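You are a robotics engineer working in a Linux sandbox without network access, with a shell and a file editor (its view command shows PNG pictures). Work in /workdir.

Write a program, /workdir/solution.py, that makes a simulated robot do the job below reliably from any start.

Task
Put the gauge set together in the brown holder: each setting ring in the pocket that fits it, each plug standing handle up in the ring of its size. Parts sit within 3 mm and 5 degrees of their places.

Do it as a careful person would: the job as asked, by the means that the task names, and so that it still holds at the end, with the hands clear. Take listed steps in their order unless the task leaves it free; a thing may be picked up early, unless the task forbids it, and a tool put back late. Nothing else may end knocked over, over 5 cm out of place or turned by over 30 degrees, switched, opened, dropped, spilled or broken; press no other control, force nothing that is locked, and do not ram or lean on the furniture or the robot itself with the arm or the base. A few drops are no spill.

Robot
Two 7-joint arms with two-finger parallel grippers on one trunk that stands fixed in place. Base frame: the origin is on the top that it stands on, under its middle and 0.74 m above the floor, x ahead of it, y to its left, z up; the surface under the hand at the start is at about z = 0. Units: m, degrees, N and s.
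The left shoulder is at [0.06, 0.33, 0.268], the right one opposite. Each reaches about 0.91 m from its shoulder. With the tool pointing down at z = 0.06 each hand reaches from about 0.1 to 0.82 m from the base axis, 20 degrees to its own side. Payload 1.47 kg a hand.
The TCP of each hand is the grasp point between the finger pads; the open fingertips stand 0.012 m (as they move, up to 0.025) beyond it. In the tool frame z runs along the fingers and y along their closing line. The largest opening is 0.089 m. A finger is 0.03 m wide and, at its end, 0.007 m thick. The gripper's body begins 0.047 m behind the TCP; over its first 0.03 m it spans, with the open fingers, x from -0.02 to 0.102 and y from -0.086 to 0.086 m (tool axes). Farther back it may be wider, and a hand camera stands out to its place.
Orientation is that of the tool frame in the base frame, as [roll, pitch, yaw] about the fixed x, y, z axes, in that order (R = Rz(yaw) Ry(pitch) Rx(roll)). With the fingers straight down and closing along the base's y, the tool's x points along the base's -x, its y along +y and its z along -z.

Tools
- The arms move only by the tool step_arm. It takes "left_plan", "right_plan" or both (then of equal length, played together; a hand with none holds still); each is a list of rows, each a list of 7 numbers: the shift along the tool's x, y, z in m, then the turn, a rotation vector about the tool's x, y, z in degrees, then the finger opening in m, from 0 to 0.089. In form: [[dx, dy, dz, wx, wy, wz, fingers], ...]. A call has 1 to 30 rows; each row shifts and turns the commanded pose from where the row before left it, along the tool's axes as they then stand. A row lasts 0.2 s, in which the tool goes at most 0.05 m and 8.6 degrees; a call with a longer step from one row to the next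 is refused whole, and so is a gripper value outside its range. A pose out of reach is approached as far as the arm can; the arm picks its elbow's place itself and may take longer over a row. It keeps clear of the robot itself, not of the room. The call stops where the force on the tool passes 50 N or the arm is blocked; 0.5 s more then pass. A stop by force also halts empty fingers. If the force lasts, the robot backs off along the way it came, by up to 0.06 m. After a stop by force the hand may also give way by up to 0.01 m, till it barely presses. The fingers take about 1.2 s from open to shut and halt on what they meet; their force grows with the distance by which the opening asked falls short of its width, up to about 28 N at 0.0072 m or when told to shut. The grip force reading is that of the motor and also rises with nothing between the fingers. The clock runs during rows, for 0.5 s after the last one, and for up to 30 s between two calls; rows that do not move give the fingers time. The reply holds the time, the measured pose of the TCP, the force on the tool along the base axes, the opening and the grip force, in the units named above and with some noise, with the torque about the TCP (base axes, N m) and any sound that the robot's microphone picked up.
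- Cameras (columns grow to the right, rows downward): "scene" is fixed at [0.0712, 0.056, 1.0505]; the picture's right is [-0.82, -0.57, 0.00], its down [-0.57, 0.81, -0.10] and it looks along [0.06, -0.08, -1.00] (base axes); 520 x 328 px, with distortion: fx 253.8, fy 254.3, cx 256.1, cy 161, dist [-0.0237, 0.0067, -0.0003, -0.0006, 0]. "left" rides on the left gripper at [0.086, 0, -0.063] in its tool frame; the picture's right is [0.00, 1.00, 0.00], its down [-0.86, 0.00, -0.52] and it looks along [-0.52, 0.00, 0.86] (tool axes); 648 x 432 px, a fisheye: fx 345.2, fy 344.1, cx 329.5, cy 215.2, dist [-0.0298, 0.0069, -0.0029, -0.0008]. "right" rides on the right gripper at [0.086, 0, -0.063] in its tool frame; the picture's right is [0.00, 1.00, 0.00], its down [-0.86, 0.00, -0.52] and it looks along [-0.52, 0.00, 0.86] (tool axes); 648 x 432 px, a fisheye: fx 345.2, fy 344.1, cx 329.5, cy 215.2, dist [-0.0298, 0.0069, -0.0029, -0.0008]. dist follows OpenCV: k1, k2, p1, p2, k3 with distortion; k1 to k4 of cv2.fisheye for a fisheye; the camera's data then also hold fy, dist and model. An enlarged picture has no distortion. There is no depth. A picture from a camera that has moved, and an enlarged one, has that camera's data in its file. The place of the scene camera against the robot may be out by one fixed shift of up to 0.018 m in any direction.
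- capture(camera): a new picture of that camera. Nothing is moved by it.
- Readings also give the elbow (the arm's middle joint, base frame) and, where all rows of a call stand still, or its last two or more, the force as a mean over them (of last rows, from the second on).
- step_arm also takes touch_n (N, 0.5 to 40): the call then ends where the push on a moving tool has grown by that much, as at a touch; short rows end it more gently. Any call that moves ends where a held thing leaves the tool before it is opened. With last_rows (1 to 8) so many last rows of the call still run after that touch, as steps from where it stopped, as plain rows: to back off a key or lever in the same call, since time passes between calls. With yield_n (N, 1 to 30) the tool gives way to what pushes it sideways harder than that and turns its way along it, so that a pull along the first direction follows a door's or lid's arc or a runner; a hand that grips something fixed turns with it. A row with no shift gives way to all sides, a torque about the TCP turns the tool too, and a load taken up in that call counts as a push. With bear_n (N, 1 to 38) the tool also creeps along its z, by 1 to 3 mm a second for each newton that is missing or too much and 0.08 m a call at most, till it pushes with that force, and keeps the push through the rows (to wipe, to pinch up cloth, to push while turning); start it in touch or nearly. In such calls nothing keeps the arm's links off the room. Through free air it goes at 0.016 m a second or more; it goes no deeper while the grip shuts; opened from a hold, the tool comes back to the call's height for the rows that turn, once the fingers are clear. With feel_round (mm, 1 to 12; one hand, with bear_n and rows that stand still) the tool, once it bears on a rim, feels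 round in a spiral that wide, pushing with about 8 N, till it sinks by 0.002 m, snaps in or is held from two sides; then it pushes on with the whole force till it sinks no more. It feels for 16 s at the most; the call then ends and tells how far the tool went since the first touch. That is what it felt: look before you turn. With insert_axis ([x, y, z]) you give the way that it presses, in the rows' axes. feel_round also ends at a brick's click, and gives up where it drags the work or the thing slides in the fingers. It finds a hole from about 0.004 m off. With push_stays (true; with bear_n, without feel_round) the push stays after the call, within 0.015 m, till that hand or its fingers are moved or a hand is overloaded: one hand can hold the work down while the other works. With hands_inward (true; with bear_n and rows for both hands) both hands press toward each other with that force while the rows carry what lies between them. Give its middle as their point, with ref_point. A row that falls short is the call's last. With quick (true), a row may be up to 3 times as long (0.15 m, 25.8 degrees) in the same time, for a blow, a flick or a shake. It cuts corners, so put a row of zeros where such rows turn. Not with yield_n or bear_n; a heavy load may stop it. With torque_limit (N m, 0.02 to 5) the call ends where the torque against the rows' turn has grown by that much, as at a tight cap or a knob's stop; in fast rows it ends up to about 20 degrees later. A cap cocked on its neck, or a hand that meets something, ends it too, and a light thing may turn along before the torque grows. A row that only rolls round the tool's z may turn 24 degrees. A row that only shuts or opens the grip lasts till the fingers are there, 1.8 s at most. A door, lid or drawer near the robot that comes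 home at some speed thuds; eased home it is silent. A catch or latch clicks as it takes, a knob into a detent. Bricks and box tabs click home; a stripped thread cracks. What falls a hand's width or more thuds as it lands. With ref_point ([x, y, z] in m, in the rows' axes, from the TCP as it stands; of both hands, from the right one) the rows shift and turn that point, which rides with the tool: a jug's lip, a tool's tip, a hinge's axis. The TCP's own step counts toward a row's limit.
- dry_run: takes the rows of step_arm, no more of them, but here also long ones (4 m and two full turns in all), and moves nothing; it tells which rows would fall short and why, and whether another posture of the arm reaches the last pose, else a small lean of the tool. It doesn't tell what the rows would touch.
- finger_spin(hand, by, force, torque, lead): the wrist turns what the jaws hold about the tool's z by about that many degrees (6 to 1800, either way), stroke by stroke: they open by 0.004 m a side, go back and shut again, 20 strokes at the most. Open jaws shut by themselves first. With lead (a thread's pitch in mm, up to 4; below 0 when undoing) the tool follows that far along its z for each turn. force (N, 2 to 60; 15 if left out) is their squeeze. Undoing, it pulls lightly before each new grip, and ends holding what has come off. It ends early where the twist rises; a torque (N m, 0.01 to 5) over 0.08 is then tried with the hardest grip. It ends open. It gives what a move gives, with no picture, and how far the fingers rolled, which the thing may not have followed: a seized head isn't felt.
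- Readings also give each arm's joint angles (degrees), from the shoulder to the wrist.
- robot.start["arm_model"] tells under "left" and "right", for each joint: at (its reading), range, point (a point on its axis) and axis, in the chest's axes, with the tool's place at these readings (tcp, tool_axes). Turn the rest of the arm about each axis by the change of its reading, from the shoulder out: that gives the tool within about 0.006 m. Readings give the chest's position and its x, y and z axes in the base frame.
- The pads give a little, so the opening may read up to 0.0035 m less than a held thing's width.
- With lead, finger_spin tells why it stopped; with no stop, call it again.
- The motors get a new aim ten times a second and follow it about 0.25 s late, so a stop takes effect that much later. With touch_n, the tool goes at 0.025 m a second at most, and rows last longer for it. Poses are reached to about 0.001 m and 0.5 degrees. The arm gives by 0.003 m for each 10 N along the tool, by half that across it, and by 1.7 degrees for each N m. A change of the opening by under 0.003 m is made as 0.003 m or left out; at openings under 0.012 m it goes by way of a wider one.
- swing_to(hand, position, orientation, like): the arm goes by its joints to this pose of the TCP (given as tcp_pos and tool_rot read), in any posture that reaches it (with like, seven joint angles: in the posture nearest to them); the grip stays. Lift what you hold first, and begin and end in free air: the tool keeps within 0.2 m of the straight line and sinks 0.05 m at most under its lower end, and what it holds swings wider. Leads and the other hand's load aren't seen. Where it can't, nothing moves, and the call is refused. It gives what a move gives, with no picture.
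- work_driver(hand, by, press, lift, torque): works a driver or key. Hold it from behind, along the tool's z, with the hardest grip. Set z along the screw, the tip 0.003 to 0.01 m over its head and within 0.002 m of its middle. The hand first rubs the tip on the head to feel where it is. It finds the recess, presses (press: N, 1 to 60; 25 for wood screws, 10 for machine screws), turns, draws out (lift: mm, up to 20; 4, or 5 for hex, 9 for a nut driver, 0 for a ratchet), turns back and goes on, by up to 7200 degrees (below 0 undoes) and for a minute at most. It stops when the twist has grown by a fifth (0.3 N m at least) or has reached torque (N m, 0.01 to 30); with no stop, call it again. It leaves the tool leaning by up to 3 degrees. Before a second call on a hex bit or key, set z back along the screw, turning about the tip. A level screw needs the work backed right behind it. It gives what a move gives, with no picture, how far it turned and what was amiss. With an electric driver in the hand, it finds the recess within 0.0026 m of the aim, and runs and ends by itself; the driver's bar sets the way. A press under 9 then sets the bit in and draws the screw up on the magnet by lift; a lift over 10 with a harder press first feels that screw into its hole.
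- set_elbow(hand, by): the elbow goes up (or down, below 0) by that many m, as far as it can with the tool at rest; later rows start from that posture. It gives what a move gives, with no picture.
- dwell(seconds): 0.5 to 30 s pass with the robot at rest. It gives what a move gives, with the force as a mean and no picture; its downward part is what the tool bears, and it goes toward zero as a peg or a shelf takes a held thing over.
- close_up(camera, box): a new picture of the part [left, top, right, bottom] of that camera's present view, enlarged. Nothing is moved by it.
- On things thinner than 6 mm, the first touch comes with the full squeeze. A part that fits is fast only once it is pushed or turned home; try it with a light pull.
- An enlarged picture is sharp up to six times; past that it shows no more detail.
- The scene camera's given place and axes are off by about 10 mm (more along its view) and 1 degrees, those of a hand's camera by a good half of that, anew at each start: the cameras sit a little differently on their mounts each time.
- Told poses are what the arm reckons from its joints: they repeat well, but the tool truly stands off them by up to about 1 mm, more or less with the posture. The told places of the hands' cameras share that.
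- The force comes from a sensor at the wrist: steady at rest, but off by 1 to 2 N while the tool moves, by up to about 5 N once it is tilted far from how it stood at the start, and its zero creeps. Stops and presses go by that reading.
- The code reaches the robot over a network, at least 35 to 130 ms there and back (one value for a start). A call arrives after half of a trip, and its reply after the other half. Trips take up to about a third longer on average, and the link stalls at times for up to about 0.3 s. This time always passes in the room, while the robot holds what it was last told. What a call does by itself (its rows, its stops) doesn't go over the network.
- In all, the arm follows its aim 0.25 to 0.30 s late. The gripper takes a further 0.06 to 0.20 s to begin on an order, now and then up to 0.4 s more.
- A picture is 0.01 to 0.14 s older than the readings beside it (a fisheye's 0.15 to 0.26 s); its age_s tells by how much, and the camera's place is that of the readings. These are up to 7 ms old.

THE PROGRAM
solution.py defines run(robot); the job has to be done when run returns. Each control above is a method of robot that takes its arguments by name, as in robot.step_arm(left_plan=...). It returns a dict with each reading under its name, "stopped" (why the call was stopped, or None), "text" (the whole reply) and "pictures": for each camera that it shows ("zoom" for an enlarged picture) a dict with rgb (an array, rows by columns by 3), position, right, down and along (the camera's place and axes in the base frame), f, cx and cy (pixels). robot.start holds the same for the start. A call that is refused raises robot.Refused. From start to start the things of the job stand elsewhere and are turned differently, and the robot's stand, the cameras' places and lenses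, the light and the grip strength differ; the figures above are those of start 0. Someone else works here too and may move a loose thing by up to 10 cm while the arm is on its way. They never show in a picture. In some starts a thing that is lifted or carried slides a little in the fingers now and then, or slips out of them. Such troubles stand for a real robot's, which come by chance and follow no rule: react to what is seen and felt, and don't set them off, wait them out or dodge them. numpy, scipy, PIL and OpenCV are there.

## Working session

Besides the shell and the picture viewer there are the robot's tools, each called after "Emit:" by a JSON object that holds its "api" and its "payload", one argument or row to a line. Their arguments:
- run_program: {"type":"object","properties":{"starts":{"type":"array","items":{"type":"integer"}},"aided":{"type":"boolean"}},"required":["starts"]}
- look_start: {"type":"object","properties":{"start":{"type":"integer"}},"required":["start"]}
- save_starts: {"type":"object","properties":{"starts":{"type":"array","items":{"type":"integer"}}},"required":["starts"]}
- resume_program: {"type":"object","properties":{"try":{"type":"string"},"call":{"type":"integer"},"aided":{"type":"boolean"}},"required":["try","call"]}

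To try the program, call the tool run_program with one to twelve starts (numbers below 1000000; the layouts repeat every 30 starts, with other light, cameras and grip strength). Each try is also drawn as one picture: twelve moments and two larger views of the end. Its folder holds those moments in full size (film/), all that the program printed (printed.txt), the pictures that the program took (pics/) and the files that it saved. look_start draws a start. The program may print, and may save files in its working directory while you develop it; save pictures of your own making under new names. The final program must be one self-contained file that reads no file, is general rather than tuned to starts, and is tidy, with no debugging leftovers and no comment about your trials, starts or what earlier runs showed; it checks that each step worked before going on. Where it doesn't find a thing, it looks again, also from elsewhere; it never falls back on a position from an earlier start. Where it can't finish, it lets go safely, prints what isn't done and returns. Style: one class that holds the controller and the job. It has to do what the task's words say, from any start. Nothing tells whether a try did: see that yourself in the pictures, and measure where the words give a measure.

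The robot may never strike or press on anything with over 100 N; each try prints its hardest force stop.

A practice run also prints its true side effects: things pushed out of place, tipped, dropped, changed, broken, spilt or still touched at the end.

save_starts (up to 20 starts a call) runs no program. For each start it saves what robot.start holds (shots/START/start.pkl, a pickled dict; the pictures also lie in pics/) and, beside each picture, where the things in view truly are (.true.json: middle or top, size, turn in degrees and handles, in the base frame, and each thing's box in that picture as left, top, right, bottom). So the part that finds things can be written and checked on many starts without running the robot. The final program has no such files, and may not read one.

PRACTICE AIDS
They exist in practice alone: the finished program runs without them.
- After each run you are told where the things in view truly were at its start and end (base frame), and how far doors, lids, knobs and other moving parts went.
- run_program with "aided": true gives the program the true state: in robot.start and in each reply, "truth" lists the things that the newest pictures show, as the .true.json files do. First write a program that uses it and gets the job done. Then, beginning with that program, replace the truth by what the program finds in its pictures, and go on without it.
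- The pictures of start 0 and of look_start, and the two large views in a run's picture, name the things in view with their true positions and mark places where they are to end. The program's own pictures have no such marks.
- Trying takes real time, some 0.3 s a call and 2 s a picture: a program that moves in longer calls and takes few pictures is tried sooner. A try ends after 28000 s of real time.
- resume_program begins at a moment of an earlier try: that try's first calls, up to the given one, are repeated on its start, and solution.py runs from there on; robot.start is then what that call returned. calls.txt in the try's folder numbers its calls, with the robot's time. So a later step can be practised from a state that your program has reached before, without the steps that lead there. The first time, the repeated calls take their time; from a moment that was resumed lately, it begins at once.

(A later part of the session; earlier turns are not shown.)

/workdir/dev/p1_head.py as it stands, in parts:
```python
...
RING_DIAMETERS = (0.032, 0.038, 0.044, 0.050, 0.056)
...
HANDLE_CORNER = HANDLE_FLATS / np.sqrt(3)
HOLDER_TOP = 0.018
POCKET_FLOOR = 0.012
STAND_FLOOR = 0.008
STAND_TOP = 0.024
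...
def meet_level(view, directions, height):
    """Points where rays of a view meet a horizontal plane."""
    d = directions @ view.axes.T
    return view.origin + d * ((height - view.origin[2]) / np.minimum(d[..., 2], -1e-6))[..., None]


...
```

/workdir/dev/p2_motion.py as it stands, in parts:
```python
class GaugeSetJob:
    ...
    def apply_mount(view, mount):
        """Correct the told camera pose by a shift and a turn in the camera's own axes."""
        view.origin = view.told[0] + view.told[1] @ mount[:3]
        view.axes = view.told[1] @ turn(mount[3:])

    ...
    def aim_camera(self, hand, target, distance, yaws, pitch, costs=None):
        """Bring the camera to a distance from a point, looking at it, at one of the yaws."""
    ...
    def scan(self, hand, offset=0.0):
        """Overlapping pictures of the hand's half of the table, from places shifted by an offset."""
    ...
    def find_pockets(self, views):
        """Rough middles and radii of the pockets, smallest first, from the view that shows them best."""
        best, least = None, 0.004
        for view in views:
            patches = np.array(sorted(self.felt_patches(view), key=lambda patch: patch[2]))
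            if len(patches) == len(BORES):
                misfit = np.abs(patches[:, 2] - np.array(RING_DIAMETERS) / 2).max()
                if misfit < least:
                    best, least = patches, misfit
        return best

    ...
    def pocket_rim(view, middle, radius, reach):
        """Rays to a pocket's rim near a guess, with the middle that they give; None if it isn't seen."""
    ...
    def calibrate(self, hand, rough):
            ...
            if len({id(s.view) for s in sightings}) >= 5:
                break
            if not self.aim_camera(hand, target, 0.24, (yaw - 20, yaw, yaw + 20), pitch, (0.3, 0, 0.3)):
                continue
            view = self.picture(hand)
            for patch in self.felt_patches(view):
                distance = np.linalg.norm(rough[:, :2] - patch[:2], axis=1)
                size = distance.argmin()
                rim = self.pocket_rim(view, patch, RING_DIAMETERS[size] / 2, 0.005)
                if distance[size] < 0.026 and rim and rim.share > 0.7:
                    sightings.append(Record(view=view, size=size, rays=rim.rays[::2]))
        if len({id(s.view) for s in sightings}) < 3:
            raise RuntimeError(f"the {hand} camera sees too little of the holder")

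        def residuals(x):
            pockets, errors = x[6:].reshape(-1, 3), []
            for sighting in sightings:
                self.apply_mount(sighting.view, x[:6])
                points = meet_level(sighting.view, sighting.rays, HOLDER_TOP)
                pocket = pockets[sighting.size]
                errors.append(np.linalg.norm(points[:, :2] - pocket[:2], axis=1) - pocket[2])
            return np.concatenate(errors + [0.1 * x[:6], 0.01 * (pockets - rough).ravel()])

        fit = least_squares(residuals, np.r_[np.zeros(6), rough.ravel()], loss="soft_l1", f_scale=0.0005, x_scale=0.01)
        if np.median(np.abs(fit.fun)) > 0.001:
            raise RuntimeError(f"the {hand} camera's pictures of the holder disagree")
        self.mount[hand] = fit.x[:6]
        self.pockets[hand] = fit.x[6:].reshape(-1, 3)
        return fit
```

```bash
cd /workdir && cat dev/collect.py; cat tmp/cat.py
```

```text
import pickle, time
class Spy:
    def __init__(s,robot): s.r=robot; s.start=robot.start; s.Refused=robot.Refused; s.truth={}; s.note(robot.start); s.n=0
    def note(s,r):
        for t in r.get('truth') or []:
            s.truth[(t['name'],tuple(t['centre']))]=t
    def __getattr__(s,name):
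        f=getattr(s.r,name)
        def g(**k):
            s.n+=1
            try: r=f(**k)
            except s.Refused as e:
                print(s.n,'REFUSED',name,str(e)[:200],np.round(k.get('position',0),3),np.round(k.get('like',0))); raise
            s.note(r)
            if name=='swing_to':
                h=k['hand']; print(s.n,'swing',h,r['time'],np.round(k['position'],3),'err',np.round((np.array(r[h+'_tcp_pos'])-k['position'])*1000,1),np.round(k['like']).astype(int),np.round(np.array(r[h+'_joint angles'])-k['like']).astype(int),r['stopped'])
            return r
        return g
def run(robot):
    spy=Spy(robot); j=GaugeSetJob(spy); log={}
    t=time.time()
    try:
        views=j.scan('right'); log['survey']=views
        print(j.table)
        rough=j.find_pockets(views); print(rough)
        for h in HANDS:
            if h=='left': views+=j.scan('left')
            fit=j.calibrate(h,rough); print(h,'MOUNT',np.round(j.mount[h][:3]*1000,1),np.round(np.degrees(j.mount[h][3:]),2),'mad',np.median(abs(fit.fun))*1000,len(fit.fun)); print(np.round(j.pockets[h]*1000,1).tolist())
            if h=='right':
                log['id']=[]
                plugs=[x for x in spy.truth.values() if 'plug' in x['name']]
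                for p in plugs:
                    c=np.array(p['centre']); yaws=np.arange(0,360,20)
                    if j.aim_camera(h,c,0.21,yaws,-18):
                        log['id'].append((p,j.close_up(h,c+np.array([[0,0,-0.04],[0,0,0.04]])+0.02*circle(8)[:,None])if 0 else j.close_up(h,(c+np.array([[0,0,-0.035],[0,0,0.035]])+0.02*circle(8)[:,None]).reshape(-1,3))))
        for v in views: j.apply_mount(v,j.mount[v.hand])
    finally:
        for v in log.get('survey',[]): v.features={}
        log.update(truth=list(spy.truth.values()),mount=j.mount,pockets=j.pockets,bare=j.bare,table=j.table)
        pickle.dump(log,open('log.pkl','wb'))
        print('real',time.time()-t)
import sys,cv2,numpy as np
out=sys.argv[1]; cols=int(sys.argv[2]); fs=sys.argv[3:]
ims=[cv2.imread(f) for f in fs]
H=max(i.shape[0] for i in ims);W=max(i.shape[1] for i in ims)
ims=[cv2.putText(cv2.copyMakeBorder(i,0,H-i.shape[0],0,W-i.shape[1],0),f.split('/')[-1],(5,15),0,0.5,(0,255,255),1) for i,f in zip(ims,fs)]
while len(ims)%cols: ims.append(np.zeros_like(ims[0]))
cv2.imwrite(out,np.vstack([np.hstack(ims[i:i+cols]) for i in range(0,len(ims),cols)]))
```

```bash
cd /workdir && ls runs/008_start15/pics | head -60; cat runs/008_start15/printed.txt | cut -c1-220 | tail -40; cat shots/15/pics/*scene.true.json | head -80; ls shots/15 shots/15/pics
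```

```text
000_left.json
000_left.png
000_right.json
000_right.png
000_scene.json
000_scene.png
005_right.json
005_right.png
008_right.json
008_right.png
012_right.json
012_right.png
015_right.json
015_right.png
019_right.json
019_right.png
023_right.json
023_right.png
027_right.json
027_right.png
030_right.json
030_right.png
034_right.json
034_right.png
040_zoom.json
040_zoom.png
047_zoom.json
047_zoom.png
055_zoom.json
055_zoom.png
063_zoom.json
063_zoom.png
071_zoom.json
071_zoom.png
078_left.json
078_left.png
081_left.json
081_left.png
085_left.json
085_left.png
088_left.json
088_left.png
092_left.json
092_left.png
096_left.json
096_left.png
100_left.json
100_left.png
1 swing left 3.5 [0.32 0.41 0.47] err [-0.1 -0.3  0.3] [-20 -32   2 105   1 107  12] [1 0 0 0 0 0 0] None
2 swing right 6.8 [ 0.327 -0.401  0.285] err [ 0.  -0.3 -0.7] [-12 -44  -3 144  -1  76 -14] [0 0 0 0 0 0 0] None
5 swing right 9.4 [ 0.394 -0.401  0.297] err [ 0.3 -0.1  0.3] [-13 -56  -3 162  11  39 -22] [ 1  0 -1  0 -1  0  1] None
8 swing right 12.6 [ 0.327 -0.101  0.285] err [-0.3  0.1  0. ] [ 36 -27   5 133   0  71  40] [-1  0  1  0  0  0  0] None
11 swing right 15.2 [ 0.394 -0.101  0.297] err [-0.1 -0.4 -0.3] [ 41 -33   3 147 -33  44  63] [0 0 0 0 0 0 0] None
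namespace(front=np.float64(0.7150000000000007), right=np.float64(-0.5699999999999996))
[[ 0.22092369  0.15887108  0.01512152]
 [ 0.22101097  0.10432195  0.01844734]
 [ 0.2222      0.0437      0.02158713]
 [ 0.2227     -0.0223      0.0245205 ]
 [ 0.22344286 -0.09502858  0.02769262]]
14 swing right 20.9 [0.184 0.008 0.16 ] err [0.  0.1 0.1] [  71  -16   -1  145    0   51 -110] [0 0 0 0 0 0 0] None
17 swing right 28.0 [0.217 0.032 0.163] err [ 0.  -0.2  0.1] [121  12 -50 118  -4  76 151] [-6 -1  6  0 -2  0  1] None
20 swing right 31.9 [0.273 0.007 0.156] err [-0.2 -0.8 -0.2] [ 84  -7 -28 136   1  53  56] [-1  0  1  0  0  0  0] None
23 swing right 36.7 [ 0.227 -0.017  0.163] err [ 0.5 -0.2 -0.3] [ 59 -28  -4 161  30  32 -68] [0 0 0 0 0 0 0] None
26 swing right 39.5 [0.233 0.002 0.165] err [-0.1  0.4  0.3] [  64  -12  -11  141   22   55 -110] [-1  0  1  0  0  0  0] None
right MOUNT [ 0.9 -3.2 72.9] [-0.31 -0.67  0.58] mad 0.10316662818076264 863
[[225.4, 114.9, 11.3], [225.2, 77.0, 13.4], [225.0, 35.0, 15.5], [224.8, -11.3, 17.5], [224.6, -61.7, 19.6]]
29 swing right 43.1 [ 0.244 -0.202  0.156] err [-0.5 -0.4 -0. ] [ 49 -37  -1 161 -16  69 -44] [-1  0  1  0  1  0  0] None
36 swing right 47.9 [ 0.286 -0.3    0.156] err [ 0.1 -0.4 -0. ] [ 23 -39  -1 162 -17  67 -50] [0 0 0 0 0 0 0] None
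43 swing right 52.7 [ 0.234 -0.157  0.156] err [-0.2  0.3 -0.3] [ 49 -30   6 156 -11  67 -40] [0 0 0 0 0 0 0] None
50 swing right 57.6 [ 0.329 -0.024  0.156] err [ 0.6  0.3 -0. ] [ 41  -1  16 130 -18  60 -53] [0 0 0 0 0 0 0] None
57 swing right 62.1 [ 0.305 -0.078  0.156] err [-0.1 -0.5  0.1] [ 38  -8  15 137 -12  64 -40] [0 0 0 0 0 0 0] None
64 swing right 67.4 [ 0.32 -0.41  0.47] err [-0.4  0.1  0.1] [-13 -32  -2 105  -1 107 -15] [1 0 0 0 0 0 0] None
65 swing left 69.0 [0.325 0.199 0.285] err [-0.1  0.4 -0.2] [ 21 -39   5 142   2  74  24] [0 0 0 0 0 0 0] None
68 swing left 71.6 [0.393 0.199 0.296] err [-0.3 -0.4 -0.2] [ 33 -49  -3 157 -29  43  47] [-1  0  1  0  2  0 -1] None
71 swing left 76.6 [0.184 0.072 0.16 ] err [ 0.1  0.3 -0.2] [  66  -33   -2  158   -1   54 -115] [ 0  0 -1  0  0  0  0] None
74 swing left 79.6 [0.225 0.097 0.163] err [ 0.3  0.  -0.3] [ 48 -46  -6 171  24  44 -73] [ 1  0 -1  0  0  0  0] None
77 swing left 84.0 [0.271 0.07  0.156] err [-0.2 -0.4 -0.3] [ 49 -18  -1 147   4  54  46] [-3  0  3  0  1  0 -1] None
80 swing left 88.1 [0.218 0.045 0.163] err [-0.   0.3  0. ] [ 22  -8  46 134  -8  73 151] [ 0  0 -1  0  0  0  0] None
83 swing left 95.8 [0.235 0.07  0.164] err [-0.3 -0.4  0.1] [  91  -17  -41  141    2   68 -139] [-4  1  4  0  1  0 -1] None
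left MOUNT [ -0.6  -4.1 110. ] [-0.31 -0.61  0.05] mad 0.09682889442967027 732
[[223.6, 122.0, 9.0], [223.1, 91.7, 10.7], [222.5, 58.0, 12.3], [221.8, 21.1, 14.0], [223.4, -95.0, 27.7]]
real 65.50573825836182
{"time_s": 0.0, "things": [{"name": "setting ring", "centre": [0.38, 0.33, 0.009], "size": [0.032, 0.032, 0.018], "yaw": 148.0, "tilt": 0, "foot_top_z": [0.0, 0.018], "box": [165, 96, 176, 107]}, {"name": "setting plug", "centre": [0.254, -0.259, 0.043], "size": [0.016, 0.014, 0.07], "yaw": -78.0, "tilt": 0, "foot_top_z": [0.008, 0.078], "box": [355, 118, 365, 127]}, {"name": "setting ring", "centre": [0.3, 0.295, 0.009], "size": [0.038, 0.038, 0.018], "yaw": 92.0, "tilt": 0, "foot_top_z": [0.0, 0.018], "box": [175, 117, 188, 131]}, {"name": "setting plug", "centre": [0.275, -0.357, 0.043], "size": [0.017, 0.014, 0.07], "yaw": -78.0, "tilt": 0, "foot_top_z": [0.008, 0.078], "box": [384, 108, 395, 119]}, {"name": "setting ring", "centre": [0.058, 0.213, 0.009], "size": [0.044, 0.044, 0.018], "yaw": 60.0, "tilt": 0, "foot_top_z": [0.0, 0.018], "box": [203, 190, 218, 205]}, {"name": "setting plug", "centre": [0.244, -0.214, 0.043], "size": [0.017, 0.016, 0.07], "yaw": -78.0, "tilt": 0, "foot_top_z": [0.008, 0.078], "box": [340, 122, 350, 132]}, {"name": "setting ring", "centre": [0.322, 0.407, 0.009], "size": [0.05, 0.05, 0.018], "yaw": -117.0, "tilt": 0, "foot_top_z": [0.0, 0.018], "box": [138, 112, 155, 128]}, {"name": "setting plug", "centre": [0.358, -0.075, 0.035], "size": [0.02, 0.02, 0.07], "yaw": 74.0, "tilt": 0, "foot_top_z": [0.0, 0.07], "box": [292, 90, 300, 104]}, {"name": "setting ring", "centre": [0.34, 0.194, 0.009], "size": [0.056, 0.056, 0.018], "yaw": -81.0, "tilt": 0, "foot_top_z": [0.0, 0.018], "box": [203, 101, 222, 119]}, {"name": "setting plug",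 "centre": [0.315, -0.135, 0.035], "size": [0.025, 0.025, 0.07], "yaw": 88.0, "tilt": 0, "foot_top_z": [0.0, 0.07], "box": [311, 102, 321, 116]}, {"name": "stock tub", "centre": [0.55, 0.175, 0.03], "size": [0.1, 0.13, 0.06], "yaw": -87.0, "tilt": 0, "foot_top_z": [0.0, 0.06], "box": [198, 24, 233, 71]}, {"name": "inner link", "centre": [0.34, 0.55, 0.015], "size": [0.078, 0.028, 0.031], "yaw": -94.0, "tilt": 0, "foot_top_z": [0.0, 0.031], "box": [95, 111, 115, 123]}, {"name": "inner link", "centre": [0.41, 0.61, 0.015], "size": [0.078, 0.028, 0.031], "yaw": -88.0, "tilt": 0, "foot_top_z": [0.0, 0.031], "box": [84, 91, 98, 103]}, {"name": "outer plate", "centre": [0.265, 0.549, 0.022], "size": [0.078, 0.028, 0.004], "yaw": -90.0, "tilt": 0, "foot_top_z": [0.02, 0.024], "box": [88, 133, 113, 143]}, {"name": "inner link", "centre": [0.34, 0.67, 0.015], "size": [0.078, 0.028, 0.031], "yaw": -87.0, "tilt": 0, "foot_top_z": [0.0, 0.031]}, {"name": "outer plate", "centre": [0.205, 0.549, 0.022], "size": [0.078, 0.028, 0.004], "yaw": -90.0, "tilt": 0, "foot_top_z": [0.02, 0.024], "box": [87, 153, 104, 162]}]}shots/15:
pics
start.pkl

shots/15/pics:
000_left.json
000_left.png
000_left.true.json
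000_right.json
000_right.png
000_right.true.json
000_scene.json
000_scene.png
000_scene.true.json
```

View /workdir/start0/pics/000_scene.png

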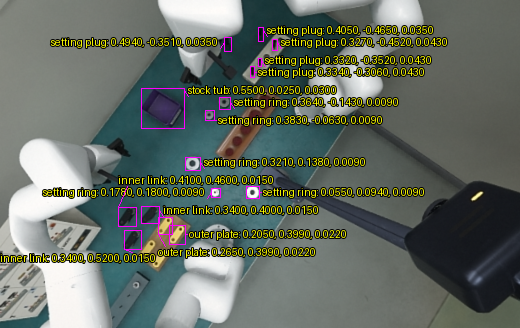

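```bash
cd /workdir && P=runs/008_start15/pics; python3 tmp/cat.py tmp/a.png 3 $P/005_right.png $P/008_right.png $P/012_right.png $P/015_right.png $P/078_left.png $P/081_left.png; python3 tmp/cat.py tmp/b.png 3 $P/040_zoom.png $P/047_zoom.png $P/055_zoom.png $P/063_zoom.png $P/071_zoom.png $P/023_right.png
```

```text
(no output)
```

View /workdir/tmp/a.png

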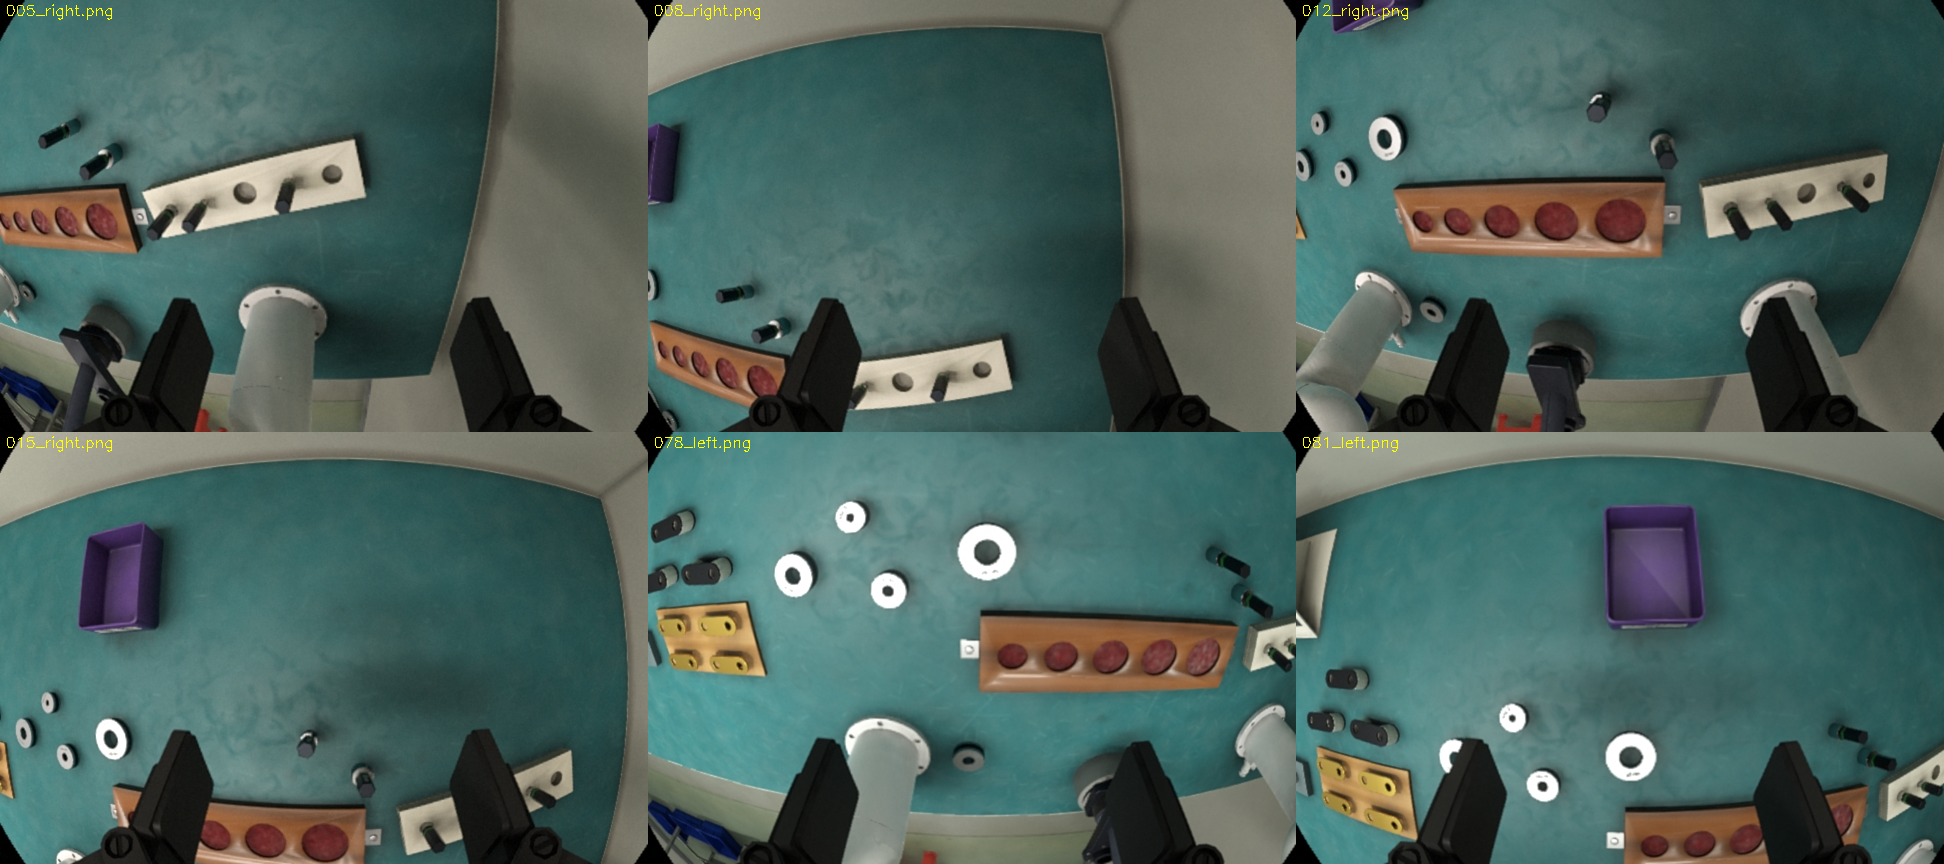

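View /workdir/tmp/b.png

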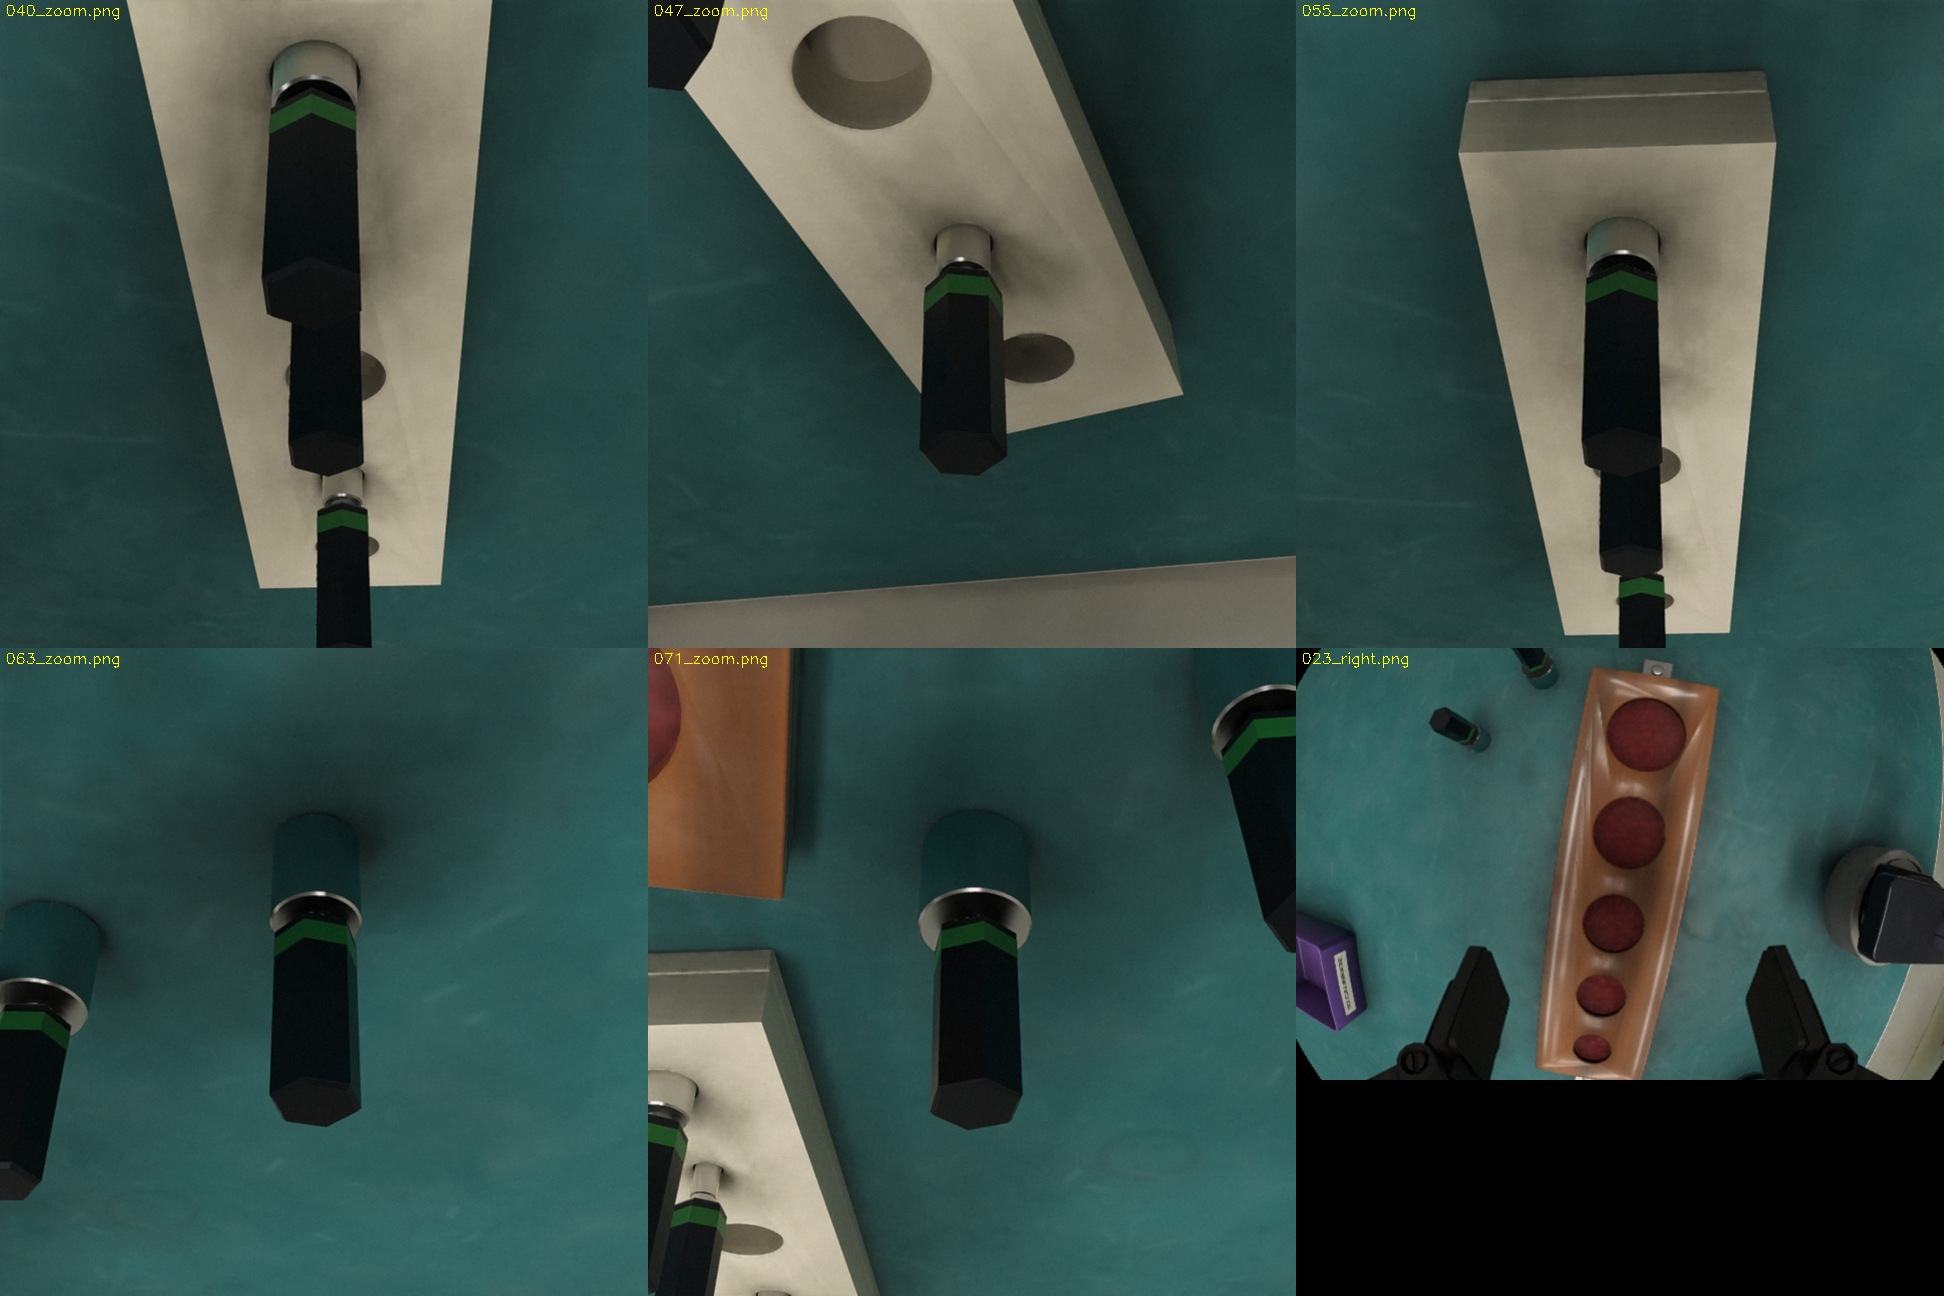

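```bash
cd /workdir && python3 - <<'EOF'
s=open('dev/p2_motion.py').read()
a=s.index("        def residuals(x):\n            pockets, errors")
s=s[:a]+'''        def residuals(x):
            pockets, errors = x[6:].reshape(-1, 2), []
            for sighting in sightings:
                self.apply_mount(sighting.view, x[:6])
                points = meet_level(sighting.view, sighting.rays, HOLDER_TOP)
                miss = np.linalg.norm(points[:, :2] - pockets[sighting.size], axis=1) - POCKET_RADII[sighting.size]
                errors.append(miss * 0.24 / np.linalg.norm(points - sighting.view.origin, axis=1))
            return np.concatenate(errors + [0.03 * x[:6], 0.01 * (pockets - rough).ravel()])

        fit = least_squares(residuals, np.r_[np.zeros(6), rough.ravel()], loss="soft_l1", f_scale=0.0005, x_scale=0.01)
        if np.median(np.abs(fit.fun)) > 0.001:
            raise RuntimeError(f"the {hand} camera's pictures of the holder disagree")
        self.mount[hand] = fit.x[:6]
        self.pockets[hand] = fit.x[6:].reshape(-1, 2)
        return fit
'''
s=s.replace("best, least = patches, misfit","best, least = patches[:, :2], misfit").replace("Rough middles and radii of the pockets","Rough middles of the pockets")
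s=s.replace("rim = self.pocket_rim(view, patch, RING_DIAMETERS[size] / 2, 0.005)","rim = self.pocket_rim(view, patch, POCKET_RADII[size], 0.005)")
open('dev/p2_motion.py','w').write(s)
s=open('dev/p1_head.py').read()
s=s.replace("HOLDER_TOP = 0.018\n","HOLDER_TOP = 0.018\nPOCKET_RADII = np.array(RING_DIAMETERS) / 2 + 0.0005\n")
open('dev/p1_head.py','w').write(s)
s=open('dev/collect.py').read()
s=s.replace("if name=='swing_to':","if name=='swing_to' and (r['stopped'] or np.abs(np.array(r[k['hand']+'_joint angles'])-k['like']).max()>15):")
s=s.replace("if j.aim_camera(h,c,0.21,yaws,-18):","""costs=[]
                    for y in yaws:
                        d=np.array([np.cos(np.radians(y)),np.sin(np.radians(y))]); cc=0
                        for o in plugs:
                            e=np.array(o['centre'][:2])-c[:2]
                            if 0.001<np.linalg.norm(e)<0.11 and abs(np.cross(d,e))<0.028: cc=5
                        costs.append(cc)
                    if j.aim_camera(h,c,0.21,yaws,-18,costs):""")
s=s.replace("rough=j.find_pockets(views); print(rough)","rough=j.find_pockets(views)")
s=s.replace("if h=='left': views+=j.scan('left')","if h=='left': views+=j.scan('left'); rough=j.pockets['right']")
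open('dev/collect.py','w').write(s)
EOF
cat dev/p1_head.py dev/p2_motion.py dev/collect.py > solution.py; python3 -c "import solution"
```

```text
(no output)
```

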